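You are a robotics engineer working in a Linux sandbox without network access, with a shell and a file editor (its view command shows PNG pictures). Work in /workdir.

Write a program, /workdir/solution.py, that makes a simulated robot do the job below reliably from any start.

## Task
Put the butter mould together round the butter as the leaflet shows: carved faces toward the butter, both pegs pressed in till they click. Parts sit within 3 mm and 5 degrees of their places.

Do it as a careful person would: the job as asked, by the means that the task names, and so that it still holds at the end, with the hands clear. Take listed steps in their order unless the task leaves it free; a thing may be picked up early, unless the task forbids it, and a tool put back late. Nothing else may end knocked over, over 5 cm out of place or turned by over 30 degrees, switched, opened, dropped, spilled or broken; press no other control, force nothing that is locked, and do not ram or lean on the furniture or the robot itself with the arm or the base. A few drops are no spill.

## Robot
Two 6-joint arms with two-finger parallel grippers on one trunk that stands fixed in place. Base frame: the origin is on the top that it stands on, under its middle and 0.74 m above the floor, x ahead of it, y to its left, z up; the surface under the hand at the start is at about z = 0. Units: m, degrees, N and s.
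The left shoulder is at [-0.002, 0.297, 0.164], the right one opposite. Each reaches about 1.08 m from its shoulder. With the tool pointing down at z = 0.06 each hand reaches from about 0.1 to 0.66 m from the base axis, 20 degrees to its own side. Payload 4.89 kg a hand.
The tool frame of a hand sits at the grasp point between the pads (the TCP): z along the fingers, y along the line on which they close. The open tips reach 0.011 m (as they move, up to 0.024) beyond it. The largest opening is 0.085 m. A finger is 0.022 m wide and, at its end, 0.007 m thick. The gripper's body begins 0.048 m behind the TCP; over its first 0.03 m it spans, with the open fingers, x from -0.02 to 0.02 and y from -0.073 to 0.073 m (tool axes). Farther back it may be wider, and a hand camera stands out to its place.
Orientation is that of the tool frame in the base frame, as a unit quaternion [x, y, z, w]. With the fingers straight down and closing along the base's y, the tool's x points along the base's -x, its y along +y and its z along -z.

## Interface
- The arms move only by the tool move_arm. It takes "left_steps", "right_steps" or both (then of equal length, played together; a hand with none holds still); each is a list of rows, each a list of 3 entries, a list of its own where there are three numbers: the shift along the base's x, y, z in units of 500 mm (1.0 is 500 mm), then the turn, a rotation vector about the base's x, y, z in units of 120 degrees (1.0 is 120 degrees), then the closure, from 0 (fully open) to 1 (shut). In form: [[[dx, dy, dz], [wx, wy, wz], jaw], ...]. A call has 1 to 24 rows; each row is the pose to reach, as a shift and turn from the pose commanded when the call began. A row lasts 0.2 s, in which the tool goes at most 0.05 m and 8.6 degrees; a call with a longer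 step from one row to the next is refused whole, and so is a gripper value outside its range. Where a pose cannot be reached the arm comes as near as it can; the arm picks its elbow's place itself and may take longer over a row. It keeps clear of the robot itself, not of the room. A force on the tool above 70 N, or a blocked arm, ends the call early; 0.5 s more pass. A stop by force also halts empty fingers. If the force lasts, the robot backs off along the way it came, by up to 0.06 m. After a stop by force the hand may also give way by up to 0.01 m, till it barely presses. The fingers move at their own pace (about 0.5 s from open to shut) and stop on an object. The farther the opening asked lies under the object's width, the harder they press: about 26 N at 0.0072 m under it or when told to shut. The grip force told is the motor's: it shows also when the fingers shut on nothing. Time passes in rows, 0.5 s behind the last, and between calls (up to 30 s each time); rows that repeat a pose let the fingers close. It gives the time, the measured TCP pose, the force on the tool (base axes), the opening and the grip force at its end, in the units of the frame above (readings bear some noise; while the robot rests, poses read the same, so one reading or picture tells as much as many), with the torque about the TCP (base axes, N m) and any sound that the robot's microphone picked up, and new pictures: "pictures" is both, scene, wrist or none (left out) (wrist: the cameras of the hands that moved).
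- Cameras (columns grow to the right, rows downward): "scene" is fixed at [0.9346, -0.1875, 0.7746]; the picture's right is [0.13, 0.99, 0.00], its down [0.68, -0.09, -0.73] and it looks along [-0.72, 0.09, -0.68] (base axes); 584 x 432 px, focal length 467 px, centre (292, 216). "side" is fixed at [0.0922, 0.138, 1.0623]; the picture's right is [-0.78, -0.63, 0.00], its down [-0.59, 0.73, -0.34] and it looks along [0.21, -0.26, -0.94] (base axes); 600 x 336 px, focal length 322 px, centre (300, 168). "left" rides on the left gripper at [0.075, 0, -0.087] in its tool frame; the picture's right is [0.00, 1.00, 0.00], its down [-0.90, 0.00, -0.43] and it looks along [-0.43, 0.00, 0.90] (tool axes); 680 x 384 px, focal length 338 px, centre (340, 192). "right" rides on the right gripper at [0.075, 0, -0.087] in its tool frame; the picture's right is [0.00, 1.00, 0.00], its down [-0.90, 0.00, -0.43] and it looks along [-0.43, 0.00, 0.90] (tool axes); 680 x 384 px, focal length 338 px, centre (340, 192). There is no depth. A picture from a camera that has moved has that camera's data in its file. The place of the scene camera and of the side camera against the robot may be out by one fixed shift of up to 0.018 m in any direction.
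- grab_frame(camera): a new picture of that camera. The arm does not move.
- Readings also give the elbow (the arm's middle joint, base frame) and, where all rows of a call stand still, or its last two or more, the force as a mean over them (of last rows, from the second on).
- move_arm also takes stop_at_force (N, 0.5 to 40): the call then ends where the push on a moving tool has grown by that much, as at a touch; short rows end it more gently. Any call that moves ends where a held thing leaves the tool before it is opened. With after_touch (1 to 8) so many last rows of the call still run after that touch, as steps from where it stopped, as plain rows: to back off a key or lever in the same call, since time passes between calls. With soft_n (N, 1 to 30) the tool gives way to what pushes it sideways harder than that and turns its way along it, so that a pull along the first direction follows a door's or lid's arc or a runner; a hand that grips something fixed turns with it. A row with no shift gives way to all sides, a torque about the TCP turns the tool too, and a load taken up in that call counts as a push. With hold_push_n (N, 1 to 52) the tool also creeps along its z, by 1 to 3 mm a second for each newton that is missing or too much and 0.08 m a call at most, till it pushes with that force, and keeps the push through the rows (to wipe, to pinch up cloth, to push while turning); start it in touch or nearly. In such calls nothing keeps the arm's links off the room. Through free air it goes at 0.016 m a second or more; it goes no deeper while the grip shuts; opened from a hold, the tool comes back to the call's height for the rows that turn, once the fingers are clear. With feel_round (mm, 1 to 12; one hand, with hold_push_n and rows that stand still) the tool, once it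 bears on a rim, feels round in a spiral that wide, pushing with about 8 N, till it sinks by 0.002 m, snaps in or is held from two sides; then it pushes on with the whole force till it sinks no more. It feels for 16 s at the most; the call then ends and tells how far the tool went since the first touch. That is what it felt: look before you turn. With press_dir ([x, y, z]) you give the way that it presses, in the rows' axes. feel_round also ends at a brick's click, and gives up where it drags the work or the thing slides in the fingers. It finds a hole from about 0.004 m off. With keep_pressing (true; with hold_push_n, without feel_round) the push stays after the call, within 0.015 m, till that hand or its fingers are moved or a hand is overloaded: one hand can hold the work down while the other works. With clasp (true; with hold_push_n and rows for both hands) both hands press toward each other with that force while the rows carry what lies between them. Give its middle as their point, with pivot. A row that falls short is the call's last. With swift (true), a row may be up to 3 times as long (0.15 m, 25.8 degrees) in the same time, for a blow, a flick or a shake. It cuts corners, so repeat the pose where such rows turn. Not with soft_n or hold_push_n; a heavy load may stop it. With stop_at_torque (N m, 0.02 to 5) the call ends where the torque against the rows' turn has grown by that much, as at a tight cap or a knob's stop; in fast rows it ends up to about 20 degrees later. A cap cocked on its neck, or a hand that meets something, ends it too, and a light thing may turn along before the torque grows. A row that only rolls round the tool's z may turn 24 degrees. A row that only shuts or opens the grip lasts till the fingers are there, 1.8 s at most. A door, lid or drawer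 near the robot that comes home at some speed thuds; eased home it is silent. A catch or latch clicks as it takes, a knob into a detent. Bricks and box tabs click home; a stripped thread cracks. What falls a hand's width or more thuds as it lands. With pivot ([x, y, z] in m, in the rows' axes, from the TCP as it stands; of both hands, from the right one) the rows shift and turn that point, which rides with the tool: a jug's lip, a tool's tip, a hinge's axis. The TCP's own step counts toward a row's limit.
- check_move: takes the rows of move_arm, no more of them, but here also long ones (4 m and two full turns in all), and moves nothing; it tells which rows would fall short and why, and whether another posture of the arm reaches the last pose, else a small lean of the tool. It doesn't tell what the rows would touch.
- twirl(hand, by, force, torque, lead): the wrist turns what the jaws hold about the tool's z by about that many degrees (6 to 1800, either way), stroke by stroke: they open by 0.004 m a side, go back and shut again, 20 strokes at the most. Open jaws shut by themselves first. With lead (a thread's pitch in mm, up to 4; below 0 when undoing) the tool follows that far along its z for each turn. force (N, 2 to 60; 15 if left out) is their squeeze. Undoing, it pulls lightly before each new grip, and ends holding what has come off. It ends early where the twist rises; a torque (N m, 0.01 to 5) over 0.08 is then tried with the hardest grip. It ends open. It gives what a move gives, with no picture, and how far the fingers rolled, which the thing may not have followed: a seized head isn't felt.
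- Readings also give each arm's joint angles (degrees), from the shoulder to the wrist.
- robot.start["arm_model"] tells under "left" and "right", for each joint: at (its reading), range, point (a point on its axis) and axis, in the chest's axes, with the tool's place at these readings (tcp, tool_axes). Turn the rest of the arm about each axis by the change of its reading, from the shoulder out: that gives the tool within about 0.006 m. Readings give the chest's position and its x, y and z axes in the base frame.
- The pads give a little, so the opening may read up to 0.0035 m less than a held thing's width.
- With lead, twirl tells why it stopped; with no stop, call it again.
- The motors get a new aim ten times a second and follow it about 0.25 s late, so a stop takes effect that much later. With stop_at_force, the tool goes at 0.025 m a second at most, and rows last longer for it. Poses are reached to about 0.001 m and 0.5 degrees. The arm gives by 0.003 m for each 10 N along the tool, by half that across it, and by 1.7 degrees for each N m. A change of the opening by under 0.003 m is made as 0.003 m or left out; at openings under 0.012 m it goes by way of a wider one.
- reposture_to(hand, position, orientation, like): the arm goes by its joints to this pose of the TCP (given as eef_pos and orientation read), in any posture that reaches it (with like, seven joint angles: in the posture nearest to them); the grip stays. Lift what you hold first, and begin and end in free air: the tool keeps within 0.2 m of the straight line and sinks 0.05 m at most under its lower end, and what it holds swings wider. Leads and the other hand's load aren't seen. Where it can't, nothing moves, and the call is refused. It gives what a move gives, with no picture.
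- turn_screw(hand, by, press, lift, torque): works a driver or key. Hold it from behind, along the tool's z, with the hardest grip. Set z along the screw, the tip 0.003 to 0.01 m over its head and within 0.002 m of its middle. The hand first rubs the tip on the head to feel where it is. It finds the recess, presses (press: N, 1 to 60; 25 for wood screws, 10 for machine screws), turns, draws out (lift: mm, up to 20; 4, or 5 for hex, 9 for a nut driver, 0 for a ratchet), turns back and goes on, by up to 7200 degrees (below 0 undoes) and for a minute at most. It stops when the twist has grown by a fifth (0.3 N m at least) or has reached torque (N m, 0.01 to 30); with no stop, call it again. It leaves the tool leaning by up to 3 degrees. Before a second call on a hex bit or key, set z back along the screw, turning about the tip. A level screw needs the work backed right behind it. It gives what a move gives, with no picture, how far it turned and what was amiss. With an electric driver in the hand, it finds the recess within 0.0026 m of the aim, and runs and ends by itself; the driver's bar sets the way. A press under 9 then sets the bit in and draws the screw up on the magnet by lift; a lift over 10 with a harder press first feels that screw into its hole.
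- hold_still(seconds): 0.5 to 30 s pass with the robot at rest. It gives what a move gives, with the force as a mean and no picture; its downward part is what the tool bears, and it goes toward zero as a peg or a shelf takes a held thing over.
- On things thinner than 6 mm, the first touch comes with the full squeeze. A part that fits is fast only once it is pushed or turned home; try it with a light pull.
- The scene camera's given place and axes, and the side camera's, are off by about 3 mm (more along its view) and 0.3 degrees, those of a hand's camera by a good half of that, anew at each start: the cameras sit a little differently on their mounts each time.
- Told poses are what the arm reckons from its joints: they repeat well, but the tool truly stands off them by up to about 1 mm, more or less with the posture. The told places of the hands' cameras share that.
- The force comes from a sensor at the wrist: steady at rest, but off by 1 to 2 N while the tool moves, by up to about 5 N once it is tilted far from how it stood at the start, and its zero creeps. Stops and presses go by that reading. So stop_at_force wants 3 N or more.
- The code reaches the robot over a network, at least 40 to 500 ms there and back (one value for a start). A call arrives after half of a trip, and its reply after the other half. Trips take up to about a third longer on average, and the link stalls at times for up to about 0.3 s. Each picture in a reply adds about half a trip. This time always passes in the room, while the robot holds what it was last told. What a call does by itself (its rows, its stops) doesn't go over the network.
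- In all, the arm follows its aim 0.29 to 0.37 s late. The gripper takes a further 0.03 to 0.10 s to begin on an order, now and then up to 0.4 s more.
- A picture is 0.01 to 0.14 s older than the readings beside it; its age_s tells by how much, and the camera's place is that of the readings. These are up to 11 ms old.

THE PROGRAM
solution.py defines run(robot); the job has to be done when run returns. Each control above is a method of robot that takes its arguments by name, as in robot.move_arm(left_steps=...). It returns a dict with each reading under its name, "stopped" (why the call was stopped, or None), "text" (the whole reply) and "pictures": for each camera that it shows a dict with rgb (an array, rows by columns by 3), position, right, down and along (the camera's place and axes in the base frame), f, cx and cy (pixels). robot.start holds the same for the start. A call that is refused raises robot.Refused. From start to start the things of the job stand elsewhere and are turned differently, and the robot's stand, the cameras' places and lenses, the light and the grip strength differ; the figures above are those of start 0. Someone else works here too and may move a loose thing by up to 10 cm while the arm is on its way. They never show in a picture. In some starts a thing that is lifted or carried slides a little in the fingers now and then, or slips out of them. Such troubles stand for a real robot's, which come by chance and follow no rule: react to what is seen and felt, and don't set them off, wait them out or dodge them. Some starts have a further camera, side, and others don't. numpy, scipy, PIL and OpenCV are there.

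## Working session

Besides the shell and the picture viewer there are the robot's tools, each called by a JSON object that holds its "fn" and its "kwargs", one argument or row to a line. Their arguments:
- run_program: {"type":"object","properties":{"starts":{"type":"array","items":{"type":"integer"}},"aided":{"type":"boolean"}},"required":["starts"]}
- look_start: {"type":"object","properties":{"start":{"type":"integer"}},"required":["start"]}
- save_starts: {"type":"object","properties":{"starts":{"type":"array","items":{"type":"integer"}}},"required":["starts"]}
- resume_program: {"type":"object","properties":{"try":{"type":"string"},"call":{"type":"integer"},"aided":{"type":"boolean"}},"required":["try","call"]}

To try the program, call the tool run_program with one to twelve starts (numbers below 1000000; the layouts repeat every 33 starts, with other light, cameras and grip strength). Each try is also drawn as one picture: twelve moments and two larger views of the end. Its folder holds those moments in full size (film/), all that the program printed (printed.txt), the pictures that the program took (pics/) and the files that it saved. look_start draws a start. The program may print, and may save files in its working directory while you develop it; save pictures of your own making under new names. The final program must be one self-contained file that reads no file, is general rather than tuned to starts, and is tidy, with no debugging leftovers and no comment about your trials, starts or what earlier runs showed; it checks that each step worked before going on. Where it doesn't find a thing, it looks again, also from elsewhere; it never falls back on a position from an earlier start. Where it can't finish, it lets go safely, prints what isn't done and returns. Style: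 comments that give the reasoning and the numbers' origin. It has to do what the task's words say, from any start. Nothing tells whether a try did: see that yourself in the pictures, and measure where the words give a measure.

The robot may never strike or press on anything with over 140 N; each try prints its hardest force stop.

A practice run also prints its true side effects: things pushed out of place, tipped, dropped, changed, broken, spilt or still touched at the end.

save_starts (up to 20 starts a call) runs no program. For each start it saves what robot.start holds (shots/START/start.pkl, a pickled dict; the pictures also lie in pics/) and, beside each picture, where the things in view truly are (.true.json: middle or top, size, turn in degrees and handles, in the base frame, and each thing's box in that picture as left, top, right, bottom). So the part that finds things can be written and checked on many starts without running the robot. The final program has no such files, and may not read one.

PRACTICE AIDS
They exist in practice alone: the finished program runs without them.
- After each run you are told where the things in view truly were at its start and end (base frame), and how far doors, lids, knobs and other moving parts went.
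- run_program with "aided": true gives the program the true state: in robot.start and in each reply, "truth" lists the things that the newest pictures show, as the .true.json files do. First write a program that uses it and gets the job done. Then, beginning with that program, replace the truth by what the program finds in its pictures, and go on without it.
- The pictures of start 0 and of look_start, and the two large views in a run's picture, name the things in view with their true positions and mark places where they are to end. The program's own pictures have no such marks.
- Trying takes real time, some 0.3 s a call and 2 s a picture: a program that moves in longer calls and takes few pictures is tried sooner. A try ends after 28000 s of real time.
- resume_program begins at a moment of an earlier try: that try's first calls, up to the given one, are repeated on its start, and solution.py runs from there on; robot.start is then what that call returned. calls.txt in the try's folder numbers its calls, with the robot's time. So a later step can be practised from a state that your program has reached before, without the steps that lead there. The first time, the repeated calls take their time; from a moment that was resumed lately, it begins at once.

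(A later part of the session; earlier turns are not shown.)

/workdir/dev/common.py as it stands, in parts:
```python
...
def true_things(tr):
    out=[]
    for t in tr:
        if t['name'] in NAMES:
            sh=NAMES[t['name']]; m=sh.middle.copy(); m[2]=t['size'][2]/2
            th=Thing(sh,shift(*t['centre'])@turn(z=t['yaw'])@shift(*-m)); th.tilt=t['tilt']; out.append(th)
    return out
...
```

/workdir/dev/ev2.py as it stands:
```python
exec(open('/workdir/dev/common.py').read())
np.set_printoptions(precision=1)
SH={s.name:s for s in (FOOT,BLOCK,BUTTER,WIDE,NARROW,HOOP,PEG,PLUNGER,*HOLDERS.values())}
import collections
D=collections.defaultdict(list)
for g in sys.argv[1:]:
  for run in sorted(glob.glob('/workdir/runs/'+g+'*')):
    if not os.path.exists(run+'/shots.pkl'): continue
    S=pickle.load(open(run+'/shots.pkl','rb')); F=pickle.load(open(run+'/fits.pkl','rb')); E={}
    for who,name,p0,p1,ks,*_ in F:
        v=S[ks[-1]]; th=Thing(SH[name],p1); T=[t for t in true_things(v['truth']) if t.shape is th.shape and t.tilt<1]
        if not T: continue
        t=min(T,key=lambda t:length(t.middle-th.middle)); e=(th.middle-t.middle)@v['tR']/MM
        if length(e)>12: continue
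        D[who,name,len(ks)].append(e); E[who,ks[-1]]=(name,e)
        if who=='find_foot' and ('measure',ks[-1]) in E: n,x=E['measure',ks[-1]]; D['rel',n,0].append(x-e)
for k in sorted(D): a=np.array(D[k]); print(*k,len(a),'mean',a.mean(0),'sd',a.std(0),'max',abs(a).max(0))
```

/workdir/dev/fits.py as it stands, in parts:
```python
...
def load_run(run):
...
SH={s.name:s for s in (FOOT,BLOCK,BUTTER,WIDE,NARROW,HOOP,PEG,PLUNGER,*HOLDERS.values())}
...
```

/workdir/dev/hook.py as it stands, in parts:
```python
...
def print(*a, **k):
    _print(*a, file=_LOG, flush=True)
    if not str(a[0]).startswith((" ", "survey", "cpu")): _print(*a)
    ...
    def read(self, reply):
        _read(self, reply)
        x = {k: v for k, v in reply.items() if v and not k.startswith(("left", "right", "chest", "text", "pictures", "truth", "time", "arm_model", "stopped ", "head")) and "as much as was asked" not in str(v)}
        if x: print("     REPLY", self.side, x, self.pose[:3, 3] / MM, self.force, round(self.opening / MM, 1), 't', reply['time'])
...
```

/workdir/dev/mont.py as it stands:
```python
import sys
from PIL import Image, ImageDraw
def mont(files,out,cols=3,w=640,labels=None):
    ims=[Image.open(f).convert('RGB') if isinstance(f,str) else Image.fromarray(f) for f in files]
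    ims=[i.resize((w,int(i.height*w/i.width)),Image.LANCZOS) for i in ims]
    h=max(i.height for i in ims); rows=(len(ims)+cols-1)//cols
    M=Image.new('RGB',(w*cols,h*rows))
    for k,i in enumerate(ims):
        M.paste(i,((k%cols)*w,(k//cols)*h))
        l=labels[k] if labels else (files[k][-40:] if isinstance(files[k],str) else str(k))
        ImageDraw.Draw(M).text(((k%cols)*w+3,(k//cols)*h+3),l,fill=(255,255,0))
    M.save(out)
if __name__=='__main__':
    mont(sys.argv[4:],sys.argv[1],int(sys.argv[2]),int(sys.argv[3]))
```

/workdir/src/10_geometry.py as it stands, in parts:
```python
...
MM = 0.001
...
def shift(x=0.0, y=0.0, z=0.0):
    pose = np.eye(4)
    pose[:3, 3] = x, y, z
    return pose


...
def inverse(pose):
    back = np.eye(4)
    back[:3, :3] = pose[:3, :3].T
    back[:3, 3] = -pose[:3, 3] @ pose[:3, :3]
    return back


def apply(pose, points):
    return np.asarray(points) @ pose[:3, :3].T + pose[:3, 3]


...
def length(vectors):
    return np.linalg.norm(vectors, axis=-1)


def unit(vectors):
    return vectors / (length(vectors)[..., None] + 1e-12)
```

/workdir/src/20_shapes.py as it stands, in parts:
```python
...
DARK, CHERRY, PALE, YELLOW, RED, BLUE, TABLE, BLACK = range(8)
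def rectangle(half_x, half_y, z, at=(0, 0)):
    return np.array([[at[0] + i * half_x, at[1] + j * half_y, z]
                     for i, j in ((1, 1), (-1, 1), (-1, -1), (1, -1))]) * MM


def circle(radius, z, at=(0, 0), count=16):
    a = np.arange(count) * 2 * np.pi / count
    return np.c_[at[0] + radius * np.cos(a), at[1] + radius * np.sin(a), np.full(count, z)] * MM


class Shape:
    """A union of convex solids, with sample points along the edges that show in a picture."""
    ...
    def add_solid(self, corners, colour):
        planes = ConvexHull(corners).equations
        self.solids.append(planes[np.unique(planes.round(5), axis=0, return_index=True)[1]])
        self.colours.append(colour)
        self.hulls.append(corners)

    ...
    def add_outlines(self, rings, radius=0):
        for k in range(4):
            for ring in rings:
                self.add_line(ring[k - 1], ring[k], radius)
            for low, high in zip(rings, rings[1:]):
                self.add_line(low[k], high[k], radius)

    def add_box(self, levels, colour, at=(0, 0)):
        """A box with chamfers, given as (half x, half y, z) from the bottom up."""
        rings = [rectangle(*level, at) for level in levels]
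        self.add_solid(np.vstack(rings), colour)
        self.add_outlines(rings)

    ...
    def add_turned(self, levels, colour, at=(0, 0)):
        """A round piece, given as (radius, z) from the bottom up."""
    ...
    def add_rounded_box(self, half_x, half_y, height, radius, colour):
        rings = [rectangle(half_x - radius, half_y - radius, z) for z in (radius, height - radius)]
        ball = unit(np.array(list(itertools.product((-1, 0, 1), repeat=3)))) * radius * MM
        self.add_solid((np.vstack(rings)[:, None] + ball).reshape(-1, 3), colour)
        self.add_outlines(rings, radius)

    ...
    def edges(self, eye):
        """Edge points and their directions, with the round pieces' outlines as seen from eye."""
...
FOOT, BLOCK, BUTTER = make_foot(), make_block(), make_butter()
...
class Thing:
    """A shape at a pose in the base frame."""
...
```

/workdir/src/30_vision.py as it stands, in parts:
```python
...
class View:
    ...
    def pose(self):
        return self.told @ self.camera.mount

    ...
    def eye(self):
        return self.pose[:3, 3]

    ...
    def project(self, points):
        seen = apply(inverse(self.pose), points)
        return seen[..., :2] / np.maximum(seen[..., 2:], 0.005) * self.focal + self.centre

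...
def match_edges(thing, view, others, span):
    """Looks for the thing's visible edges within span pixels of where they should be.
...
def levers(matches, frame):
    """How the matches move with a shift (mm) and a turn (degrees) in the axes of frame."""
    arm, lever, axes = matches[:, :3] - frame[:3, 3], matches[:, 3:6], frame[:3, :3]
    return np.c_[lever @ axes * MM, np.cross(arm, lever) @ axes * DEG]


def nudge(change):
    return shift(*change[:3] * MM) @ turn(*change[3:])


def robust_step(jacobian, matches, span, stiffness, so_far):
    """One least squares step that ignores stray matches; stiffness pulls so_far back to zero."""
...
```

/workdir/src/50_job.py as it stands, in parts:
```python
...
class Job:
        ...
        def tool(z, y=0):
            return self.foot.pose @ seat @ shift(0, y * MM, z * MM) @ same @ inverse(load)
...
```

View /tmp/a.png

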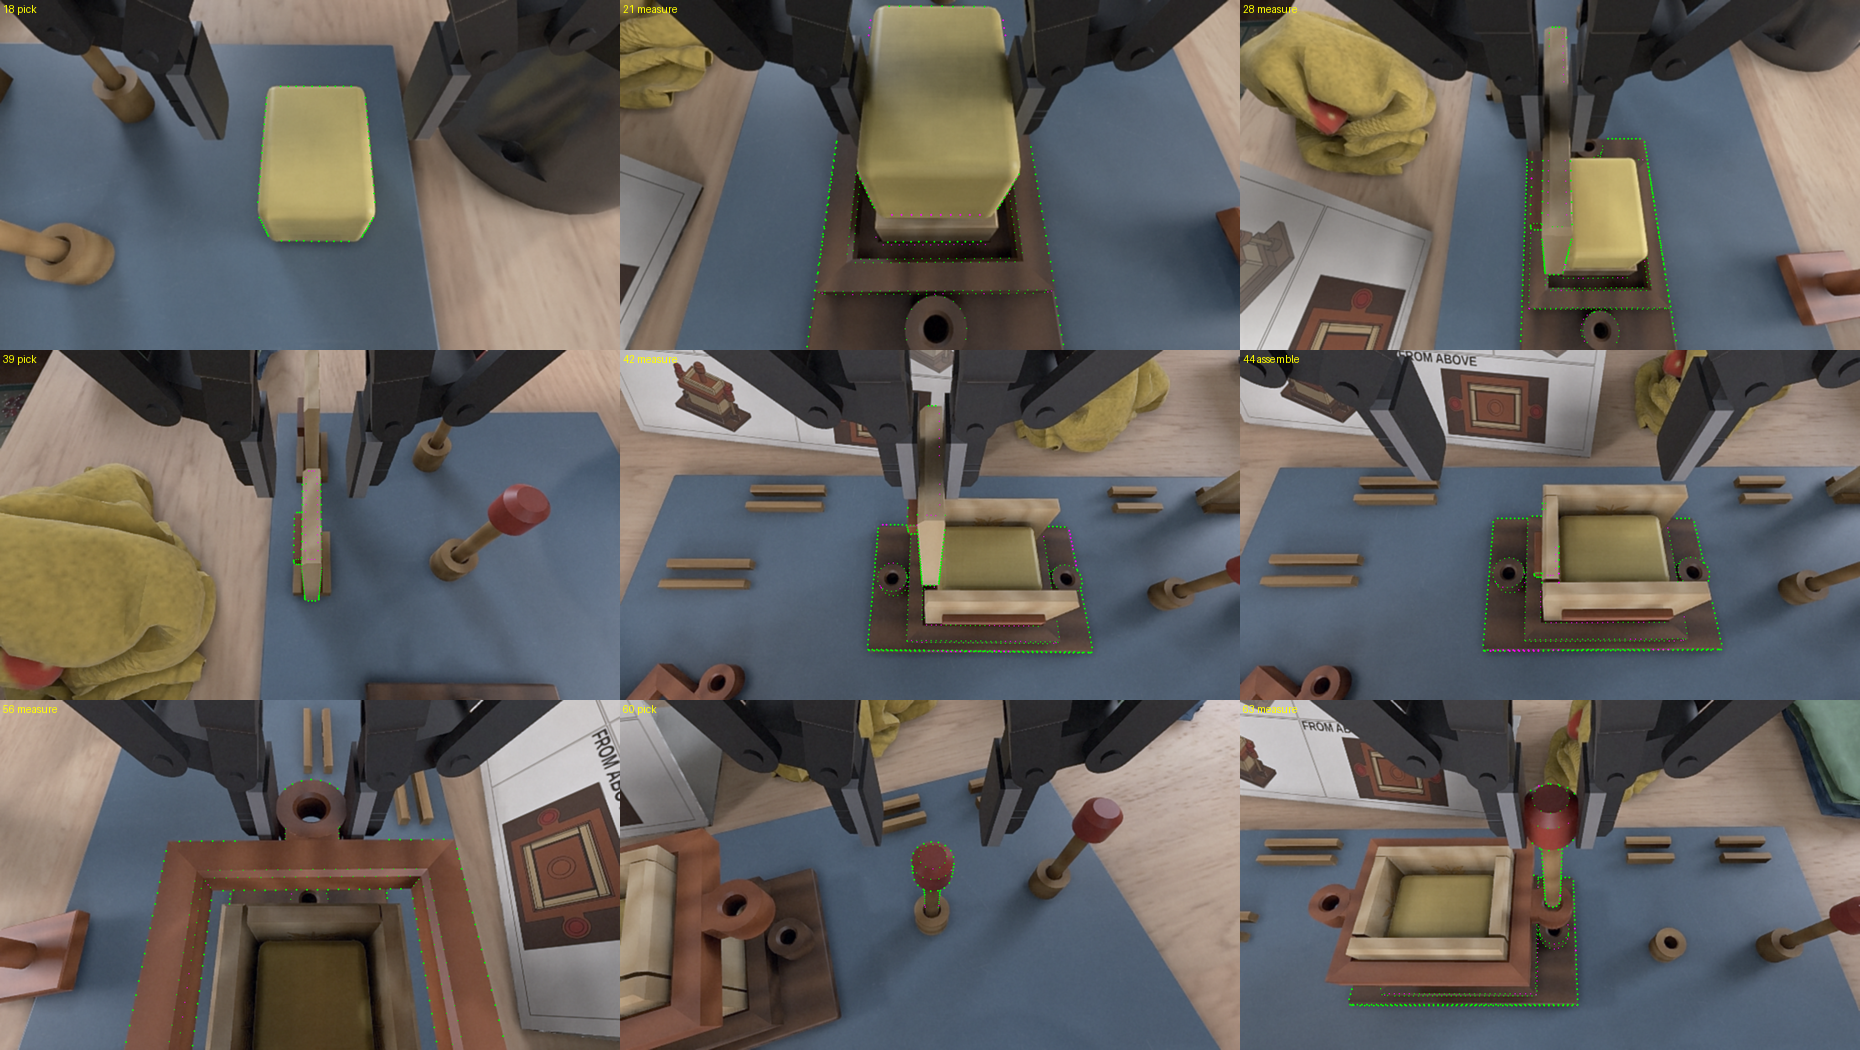

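```bash
cd /workdir && python dev/ev2.py 012 && cat > /tmp/t1.py <<'E'
import sys; sys.argv=['x']
exec(open('/workdir/dev/fits.py').read())
np.set_printoptions(precision=1)
V,F=load_run('/workdir/runs/012_start2')
for k in (25,26,27,28,29,39,40,41,42,43,60,61,62,63,64):
    v=V[k]; T=true_things(v.truth); t=min(T,key=lambda t:length(t.middle-v.tool[:3,3]))
    print(k,v.tag,t.shape.name,apply(inverse(v.tool),t.pose[:3,3])/MM,t.tilt, t.pose[:3,3]/MM)
print([ (t['name'],t['size'],t['centre']) for t in V[44].truth])
E
python /tmp/t1.py
```

```text
assemble butter 1 3 mean [-0.2 -0.4  1.5] sd [0.4 0.8 0.2] max [0.6 1.  1.7]
assemble hoop 1 2 mean [-0.2 -0.5  1.5] sd [0.7 1.  0.1] max [0.8 1.5 1.6]
assemble narrow side 1 7 mean [ 0.8 -0.2 -2.4] sd [0.8 1.2 1. ] max [1.9 1.5 4.6]
assemble peg 1 6 mean [-0.9  0.   0.1] sd [1.3 1.  2.9] max [2.3 1.7 6.1]
assemble plunger 1 1 mean [-0.9 -0.4 -0.4] sd [0. 0. 0.] max [0.9 0.4 0.4]
assemble rosette block 1 9 mean [ 0.1 -0.5  0.4] sd [0.7 0.6 0.8] max [1.  1.3 2. ]
assemble wide side 1 9 mean [ 0.6 -0.4 -3.2] sd [0.5 0.4 4.6] max [ 1.3  1.3 11.1]
find_foot foot 1 132 mean [-0.2 -0.3  1. ] sd [0.8 0.7 1. ] max [2.1 1.7 2.8]
measure butter 1 3 mean [-1.6 -0.   3.4] sd [0.2 0.5 1.2] max [1.7 0.7 5. ]
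measure hoop 1 4 mean [ 0.3 -0.9  1.1] sd [1.  0.7 0.8] max [1.3 1.5 1.6]
measure narrow side 1 6 mean [ 0.9 -0.2 -2.6] sd [1.  0.6 1.1] max [2.2 1.  4.4]
measure peg 1 5 mean [-1.8 -0.1  2.4] sd [0.6 0.9 0.9] max [3.1 1.4 4. ]
measure plunger 1 5 mean [-0.1  0.   1.8] sd [0.1 0.5 0.8] max [0.4 0.9 3.1]
measure rosette block 1 10 mean [ 0.1 -0.4  1.3] sd [0.6 0.6 0.8] max [1.2 1.4 2.6]
measure wide side 1 15 mean [ 0.2 -0.6 -0.3] sd [0.7 0.5 2.4] max [1.9 1.4 7.3]
pick butter 1 8 mean [-0.  -0.4  0.6] sd [0.6 0.3 1.1] max [1.  0.7 3.2]
pick butter 2 8 mean [-0.2 -0.4  1.1] sd [0.6 0.3 1. ] max [1.2 0.8 3.3]
pick hoop 1 2 mean [-0.5  0.   1.1] sd [1.2 0.8 0. ] max [1.6 0.8 1.2]
pick hoop 2 2 mean [-0.4  0.   1.1] sd [1.1 0.7 0. ] max [1.5 0.7 1.1]
pick narrow side 1 10 mean [-0.2 -0.1 -0.2] sd [0.9 1.  0.5] max [1.6 2.  1. ]
pick narrow side 2 10 mean [ 0.2 -0.1 -0.4] sd [0.9 1.  0.4] max [1.5 2.  1.1]
pick peg 1 6 mean [-1.  -0.   0.5] sd [0.8 0.9 0.5] max [2.1 1.3 1.2]
pick peg 2 6 mean [-1.8 -0.   1. ] sd [1.1 0.9 0.7] max [3.1 1.2 1.8]
pick plunger 1 2 mean [ 0.8 -0.3  1.6] sd [1.  0.3 1.5] max [1.8 0.6 3.1]
pick plunger 2 2 mean [ 0.3 -0.3  1.5] sd [0.5 0.2 1.2] max [0.8 0.5 2.6]
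pick rosette block 1 10 mean [-0.1 -0.3  0.8] sd [0.7 0.6 1. ] max [1.4 1.1 3.2]
pick rosette block 2 9 mean [-0.2 -0.2  1.1] sd [0.7 0.5 0.9] max [1.4 1.  3. ]
pick wide side 1 10 mean [ 0.1  0.1 -0.2] sd [0.6 0.5 0.8] max [1.1 0.8 1.9]
pick wide side 2 10 mean [ 0.1  0.  -0.2] sd [0.6 0.5 0.9] max [1.  0.9 1.7]
rel butter 0 3 mean [-1.9  0.1  2.1] sd [0.1 0.3 1.3] max [2.1 0.4 3.9]
rel hoop 0 4 mean [-0.1 -0.3 -0.4] sd [1.1 0.3 0.3] max [1.9 0.6 0.7]
rel narrow side 0 6 mean [ 1.1  0.  -3.2] sd [0.5 0.5 0.4] max [2.  0.7 3.7]
rel peg 0 5 mean [-1.6 -0.1  1.3] sd [0.5 0.4 0.3] max [2.1 0.8 1.8]
rel plunger 0 5 mean [0.  0.2 0.2] sd [0.7 0.5 0.5] max [1.2 0.8 0.9]
rel rosette block 0 10 mean [0.  0.1 0.3] sd [0.2 0.3 0.4] max [0.3 0.5 0.8]
rel wide side 0 15 mean [ 0.5 -0.1 -1.5] sd [0.7 0.4 2.6] max [2.  0.8 8.5]
25 pick wide side [ -0.2   0.5 143.3] 0 [445.1  65.   12. ]
26 pick wide side [ 0.1  0.3 98.9] 0 [445.1  65.   12. ]
27 measure wide side [ 0.3 -0.1 98.3] 0 [ 385.1 -136.   109. ]
28 measure wide side [ 0.4  0.5 98.9] 0 [ 385.1 -135.   107. ]
29 assemble wide side [-0.2  0.4 99. ] 0 [ 384.1 -135.    30. ]
39 pick narrow side [ -1.2  -0.9 143.5] 0 [ 445.1 -315.    12. ]
40 pick narrow side [-1.   0.6 99.1] 0 [ 445.1 -315.    12. ]
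41 measure narrow side [-0.7  0.  99.5] 0 [351.  -89.8 126. ]
42 measure narrow side [-1.2  0.7 99. ] 1 [351.  -89.8 123. ]
43 assemble narrow side [-1.2  1.  99.3] 1 [351.  -90.8  30. ]
60 pick peg [  0.1  -0.8 152.2] 0 [ 340. -315.   12.]
61 pick peg [  1.6  -1.2 106.8] 0 [ 340. -314.   12.]
62 measure peg [  0.4  -0.6 106.4] 1 [ 349. -212.  112.]
63 measure peg [  1.5  -2.1 107.3] 0 [ 348. -213.  110.]
64 assemble peg [  1.4  -1.8 107.4] 1 [ 349. -213.   25.]Traceback (most recent call last):
  File "/tmp/t1.py", line 8, in <module>
    print([ (t['name'],t['size'],t['centre']) for t in V[44].truth])
                       ~^^^^^^^^
KeyError: 'size'
```

```bash
cd /workdir && cat > /tmp/t1.py <<'E'
import sys; sys.argv=['x']
exec(open('/workdir/dev/fits.py').read())
V,F=load_run('/workdir/runs/012_start2')
print([ (t['name'],t.get('size')) for t in V[44].truth+V[21].truth if 'side' in t['name'] or 'peg' in t['name'] or 'pat' in t['name']])
def crop(k,name,z=4,true=False):
    v=V[k]; f=[f for f in F if f[4][-1]==k and f[1]==name]
    if f and not true: t=Thing(SH[name],f[0][3])
    else: t=min([t for t in true_things(v.truth) if t.shape.name==name],key=lambda t:length(t.middle-v.eye))
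    im=cv2.resize((255*np.clip((v.tones-14)/170,0,1)**.8).astype(np.uint8),None,fx=z,fy=z,interpolation=cv2.INTER_CUBIC)
    for p in v.project(t.corners): cv2.circle(im,tuple(np.round(p*z+(z-1)/2).astype(int)),2,(0,255,0),-1)
    p=v.project(t.corners)*z; lo=np.maximum(p.min(0)-40,0).astype(int); hi=(p.max(0)+40).astype(int)
    return im[lo[1]:hi[1],lo[0]:hi[0]][::-1,::-1]
ims=[crop(42,'narrow side'),crop(28,'wide side',3),crop(63,'peg',5),crop(60,'peg',7),crop(39,'narrow side',5)]
H=max(i.shape[0] for i in ims)
cv2.imwrite('/tmp/a.png',np.hstack([np.pad(i,((0,H-i.shape[0]),(0,4),(0,0))) for i in ims])[...,::-1])
E
python /tmp/t1.py
```

```text
[('cold butter pat', [0.072, 0.052, 0.046]), ('wide mould side', [0.096, 0.016, 0.09]), ('wide mould side', [0.096, 0.016, 0.09]), ('narrow mould side', [0.055, 0.016, 0.09]), ('narrow mould side', [0.055, 0.016, 0.09]), ('locking peg', [0.022, 0.022, 0.104]), ('locking peg', [0.022, 0.022, 0.104]), ('cold butter pat', [0.072, 0.052, 0.046]), ('wide mould side', [0.096, 0.016, 0.09]), ('wide mould side', [0.096, 0.016, 0.09]), ('narrow mould side', [0.055, 0.016, 0.09]), ('narrow mould side', [0.055, 0.016, 0.09]), ('locking peg', [0.022, 0.022, 0.104]), ('locking peg', [0.022, 0.022, 0.104])]
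```

View /tmp/a.png

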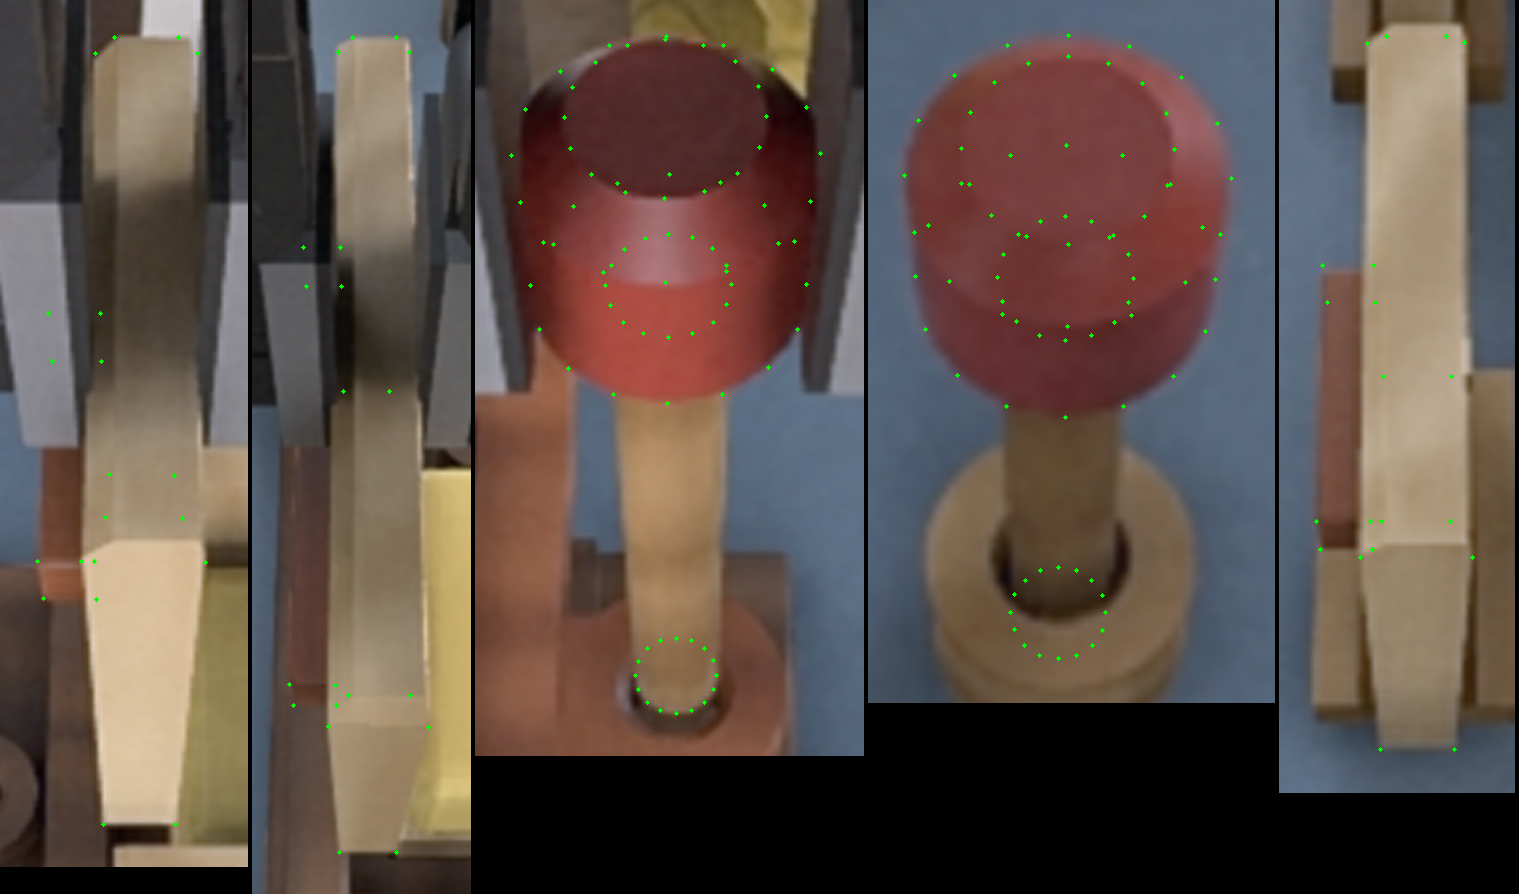

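```bash
cd /workdir && cat > dev/measure2.py <<'E'
# joint fit of model sizes over many close views; poses free per group of views
import sys; which=sys.argv[1]; sys.argv=['x']
exec(open('/workdir/dev/fits.py').read())
def side(p,name):
    half,endch,inner,outer,zc,ledge,l0,l1,lo=p
    s=Shape(name); rings=[rectangle(half,5,0),rectangle(half,5,zc),rectangle(half-endch,(inner+outer)/2,90,(0,(outer-inner)/2))]
    s.add_solid(np.vstack(rings),PALE); s.add_outlines(rings); s.add_box([(ledge,(lo-5)/2,l0),(ledge,(lo-5)/2,l1)],CHERRY,(0,(lo+5)/2)); return s
def peg(p,name):
    r,z0,R,h0,h1,rt,rtip,ztip=p; s=Shape(name); s.add_turned([(rtip,z0),(r,ztip),(r,h0)],PALE); s.add_turned([(R,h0),(R,h1),(rt,104)],RED); return s
def butter(p,name):
    s=Shape(name); s.add_rounded_box(p[0],p[1],p[2],p[3],YELLOW); return s
name,mk,p0,sd={'n':('narrow side',side,[27.5,0,4.5,2.5,86,15.3,50.2,59.8,10.7],[.1,.01,2,2,3,1,1,1,1]),
 'w':('wide side',side,[48,2.5,4.5,2.5,86,35.8,50.2,59.8,10.7],[.1,2,2,2,3,1,1,1,1]),
 'p':('peg',peg,[5,0,11,84,99,7,4,2],[1,.01,.1,3,3,2,1,1]),'b':('butter',butter,[36,26,46,4],[1,1,.3,3])}[which]
def add_line(self,a,b,radius=0):
    count=max(6,int(length(b-a)/(4*MM))) if length(b-a)>3*MM else 0
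    for k in range(1,count):
        self.edge_points.append(a+(b-a)*k/count); self.edge_ways.append(unit(b-a)); self.edge_radii.append(radius*MM)
Shape.add_line=add_line
G=[]
for run in sorted(glob.glob('/workdir/runs/012*')):
    V,F=load_run(run)
    # camera z offset of this run, from the foot
    for sd_ in ('left','right'):
        e=[(f[3][:3,3]-t.pose[:3,3])@V[f[4][-1]].told[:3,:3] for f in F if f[0]=='find_foot' and V[f[4][-1]].side==sd_ for t in true_things(V[f[4][-1]].truth) if t.shape is FOOT]
        if e:
            for v in V:
                if v.side==sd_: v.camera.mount=shift(*-np.median(e,0))@v.camera.mount
    for f in F:
        if f[1]==name and (f[0]=='measure' or len(f[4])==2):
            vs=[V[k] for k in f[4]]; T=[t for t in true_things(vs[-1].truth) if t.shape.name==name and t.tilt<1.5]
            if not T: continue
            t=min(T,key=lambda t:length(t.pose[:3,3]-f[3][:3,3])); d=t.middle-Thing(t.shape,f[3]).middle
            if length(d)<.007: G.append([vs,shift(*d)@f[3],[Thing(SH[n],p) for n,p in f[5] if n in SH],np.zeros(6)])
G=G[:36]; print(len(G)); p=np.array(p0,float); n=len(p)
for span in (8,5,4,3,3,2,2):
    sh=mk(p,name); shs=[mk(p+.002*e,name) for e in np.eye(n)]; Js=[];Ms=[]
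    for g,(vs,pose,others,ch) in enumerate(G):
        fr=shift(*Thing(sh,pose).middle); P=fr@nudge(ch)@inverse(fr)@pose
        for v in vs:
            m=match_edges(Thing(sh,P),v,others,span); eye=apply(inverse(P),v.eye); pts=apply(P,sh.edges(eye)[0])
            idx=length(m[:,None,:3]-pts).argmin(1); J=np.zeros((len(m),n+6*len(G)))
            for k,s in enumerate(shs):
                q=apply(P,s.edges(eye)[0])
                if len(q)==len(pts): J[:,k]=((q-pts)[idx]*m[:,3:6]).sum(1)/.002
            J[:,n+6*g:n+6*g+6]=levers(m,fr); Js.append(J); Ms.append(m)
    st=np.r_[len(G)/np.square(sd),np.tile(1/np.square([.3,.3,.3,.7,.7,.7]),len(G))]
    step=robust_step(np.vstack(Js),np.vstack(Ms),span,st,np.r_[p-p0,np.concatenate([g[3] for g in G])])
    p+=step[:n]
    for g,x in enumerate(G): x[3]=x[3]+step[n+6*g:n+6*g+6]
    print(span,p,'mean change (tool axes)',np.mean([g[3][:3]@g[0][0].tool[:3,:3] for g in G],0))
E
(python dev/measure2.py n | tail -2; python dev/measure2.py w | tail -2) & (python dev/measure2.py p | tail -2;  python dev/measure2.py b | tail -2); wait
```

```text
2 [ 4.98  0.   10.97 85.15 99.95  6.93  4.    2.12] mean change (tool axes) [-0.17 -0.11 -0.07]
2 [ 4.98  0.   10.97 85.15 99.99  6.93  3.99  2.12] mean change (tool axes) [-0.17 -0.11 -0.07]
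2 [27.51 -0.    4.96  2.43 87.07 15.23 50.14 59.8  10.79] mean change (tool axes) [ 0.02 -0.05 -0.05]
2 [27.51 -0.    4.97  2.43 87.09 15.23 50.13 59.82 10.79] mean change (tool axes) [ 0.02 -0.05 -0.05]
2 [35.66 25.41 46.02  4.7 ] mean change (tool axes) [-0.09 -0.01 -0.03]
2 [35.65 25.4  46.02  4.67] mean change (tool axes) [-0.09 -0.   -0.03]
2 [48.01  1.92  5.09  2.4  86.8  35.78 50.15 59.7  10.86] mean change (tool axes) [ 0.06  0.07 -0.02]
2 [48.01  1.91  5.09  2.4  86.82 35.78 50.15 59.69 10.85] mean change (tool axes) [ 0.06  0.08 -0.02]
```

```bash
cd /workdir && cat dev/x_butter.py | head -40; cat dev/kin.py | head -30; ls runs/012_start2/film; python - <<'E'
import cv2,glob,numpy as np
fs=sorted(glob.glob('/workdir/runs/012_start2/film/*.png')); print([cv2.imread(f).shape for f in fs[:2]+fs[-2:]])
import sys; sys.path.insert(0,'/workdir/dev')
from mont import mont
mont([cv2.imread(f)[...,::-1].copy() for f in [fs[k] for k in (3,4,6,8)]],'/tmp/a.png',2,700,list('abcd'))
E
```

```text
def run(robot):
    np.set_printoptions(precision=1, suppress=True)
    job = Job(robot); arm = job.left; job.use(arm)
    def butter():
        return [t for t in robot.grab_frame(camera="left")["truth"] if "pat" in t["name"]][0]
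    arm.follow(arm.route(upright((0.28, -0.17, 0.27), -90), 0.3))
    t = butter(); yaw = (t["yaw"] + 180) % 180 - 180
    goal = upright((*t["centre"][:2], 0.012 + 0.018 + tip_reach(0.05)), yaw)
    arm.follow(arm.route(at_height(goal, 0.1), 0.17))
    arm.open_to(0.064); arm.settle(goal)
    W = 52
    def st(): return f"{arm.opening/MM:.1f}/{arm.reply['left_finger_force']}{'!' if arm.reply['stopped'] else ''}"
    for steps, n in ((1, 40), (2, 8), (3, 4), (4, 2), (5, 2), (0, 3)):
        out = []
        for k in range(n):
            arm.open_to(54.4 * MM); arm.open_to(51.2 * MM); a = st()
            for j in range(steps):
                arm.open_to((48.1 - 3.1 * j) * MM); a += ">" + st()
            out.append(a)
        print(steps, *out)
import numpy as np, pickle
from scipy.spatial.transform import Rotation as Rot
from scipy.optimize import least_squares
st=pickle.load(open('/workdir/shots/0/start.pkl','rb'))
def fk(side,q,st=st):
    m=st['arm_model'][side]; c=np.array(st['chest position'])
    R=np.eye(3); t=np.zeros(3); pts=[]
    for i in range(7):
        p=np.array(m['point'][i]); pts.append(R@p+t+c)
        if i==2: continue
        r=Rot.from_rotvec(np.array(m['axis'][i])*np.radians(q[i]-m['at'][i])).as_matrix()
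        t=t+R@(p-r@p); R=R@r
    return R@np.array(m['tcp'])+t+c, R@np.array(m['tool_axes']).T, np.array(pts)
def ik(side,p,R,q0=None):
    m=st['arm_model'][side]; idx=[0,1,3,4,5,6]
    rg=np.array(m['range'])[idx]
    def f(x):
        q=np.zeros(7); q[idx]=x
        a,B,_=fk(side,q)
        return np.r_[a-p,0.2*Rot.from_matrix(B@R.T).as_rotvec()]
    r=least_squares(f,np.array(m['at'] if q0 is None else q0)[idx],bounds=(rg[:,0],rg[:,1]))
    q=np.zeros(7); q[idx]=r.x
    return q,np.linalg.norm(r.fun)
if __name__=='__main__':
    D=np.diag([-1.,1,-1])
    np.set_printoptions(precision=1,suppress=True)
    for p in [(0.15,-0.311,0.04),(0.181,-0.357,0.04),(0.22,-0.36,0.04),(0.271,-0.435,0.04),(0.297,-0.492,0.04),(0.271,-0.375,0.04),(0.271,-0.375,0.2),(0.34,-0.315,0.1),(0.34,-0.415,0.1),(0.448,-0.415,0.1),(0.448,-0.315,0.1),(0.35,-0.135,0.1),(0.448,0.065,0.1),(0.363,0.125,0.1),(0.2,0.18,0.02),(0.136,0.117,0.02),(0.15,-0.09,0.06)]:
        print(p,*[(s,)+(lambda r:(r[0],round(r[1]*1000,1)))(ik(s,np.array(p),D)) for s in ('left','right')],sep='\n    ')
    for s in range(33):
        x=pickle.load(open(f'/workdir/shots/{s}/start.pkl','rb'))
00_0s.png
01_30s.png
02_56s.png
03_98s.png
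04_125s.png
05_157s.png
06_187s.png
07_234s.png
08_301s.png
09_372s.png
10_464s.png
11_559s.png
[(400, 640, 3), (400, 640, 3), (400, 640, 3), (400, 640, 3)]
```

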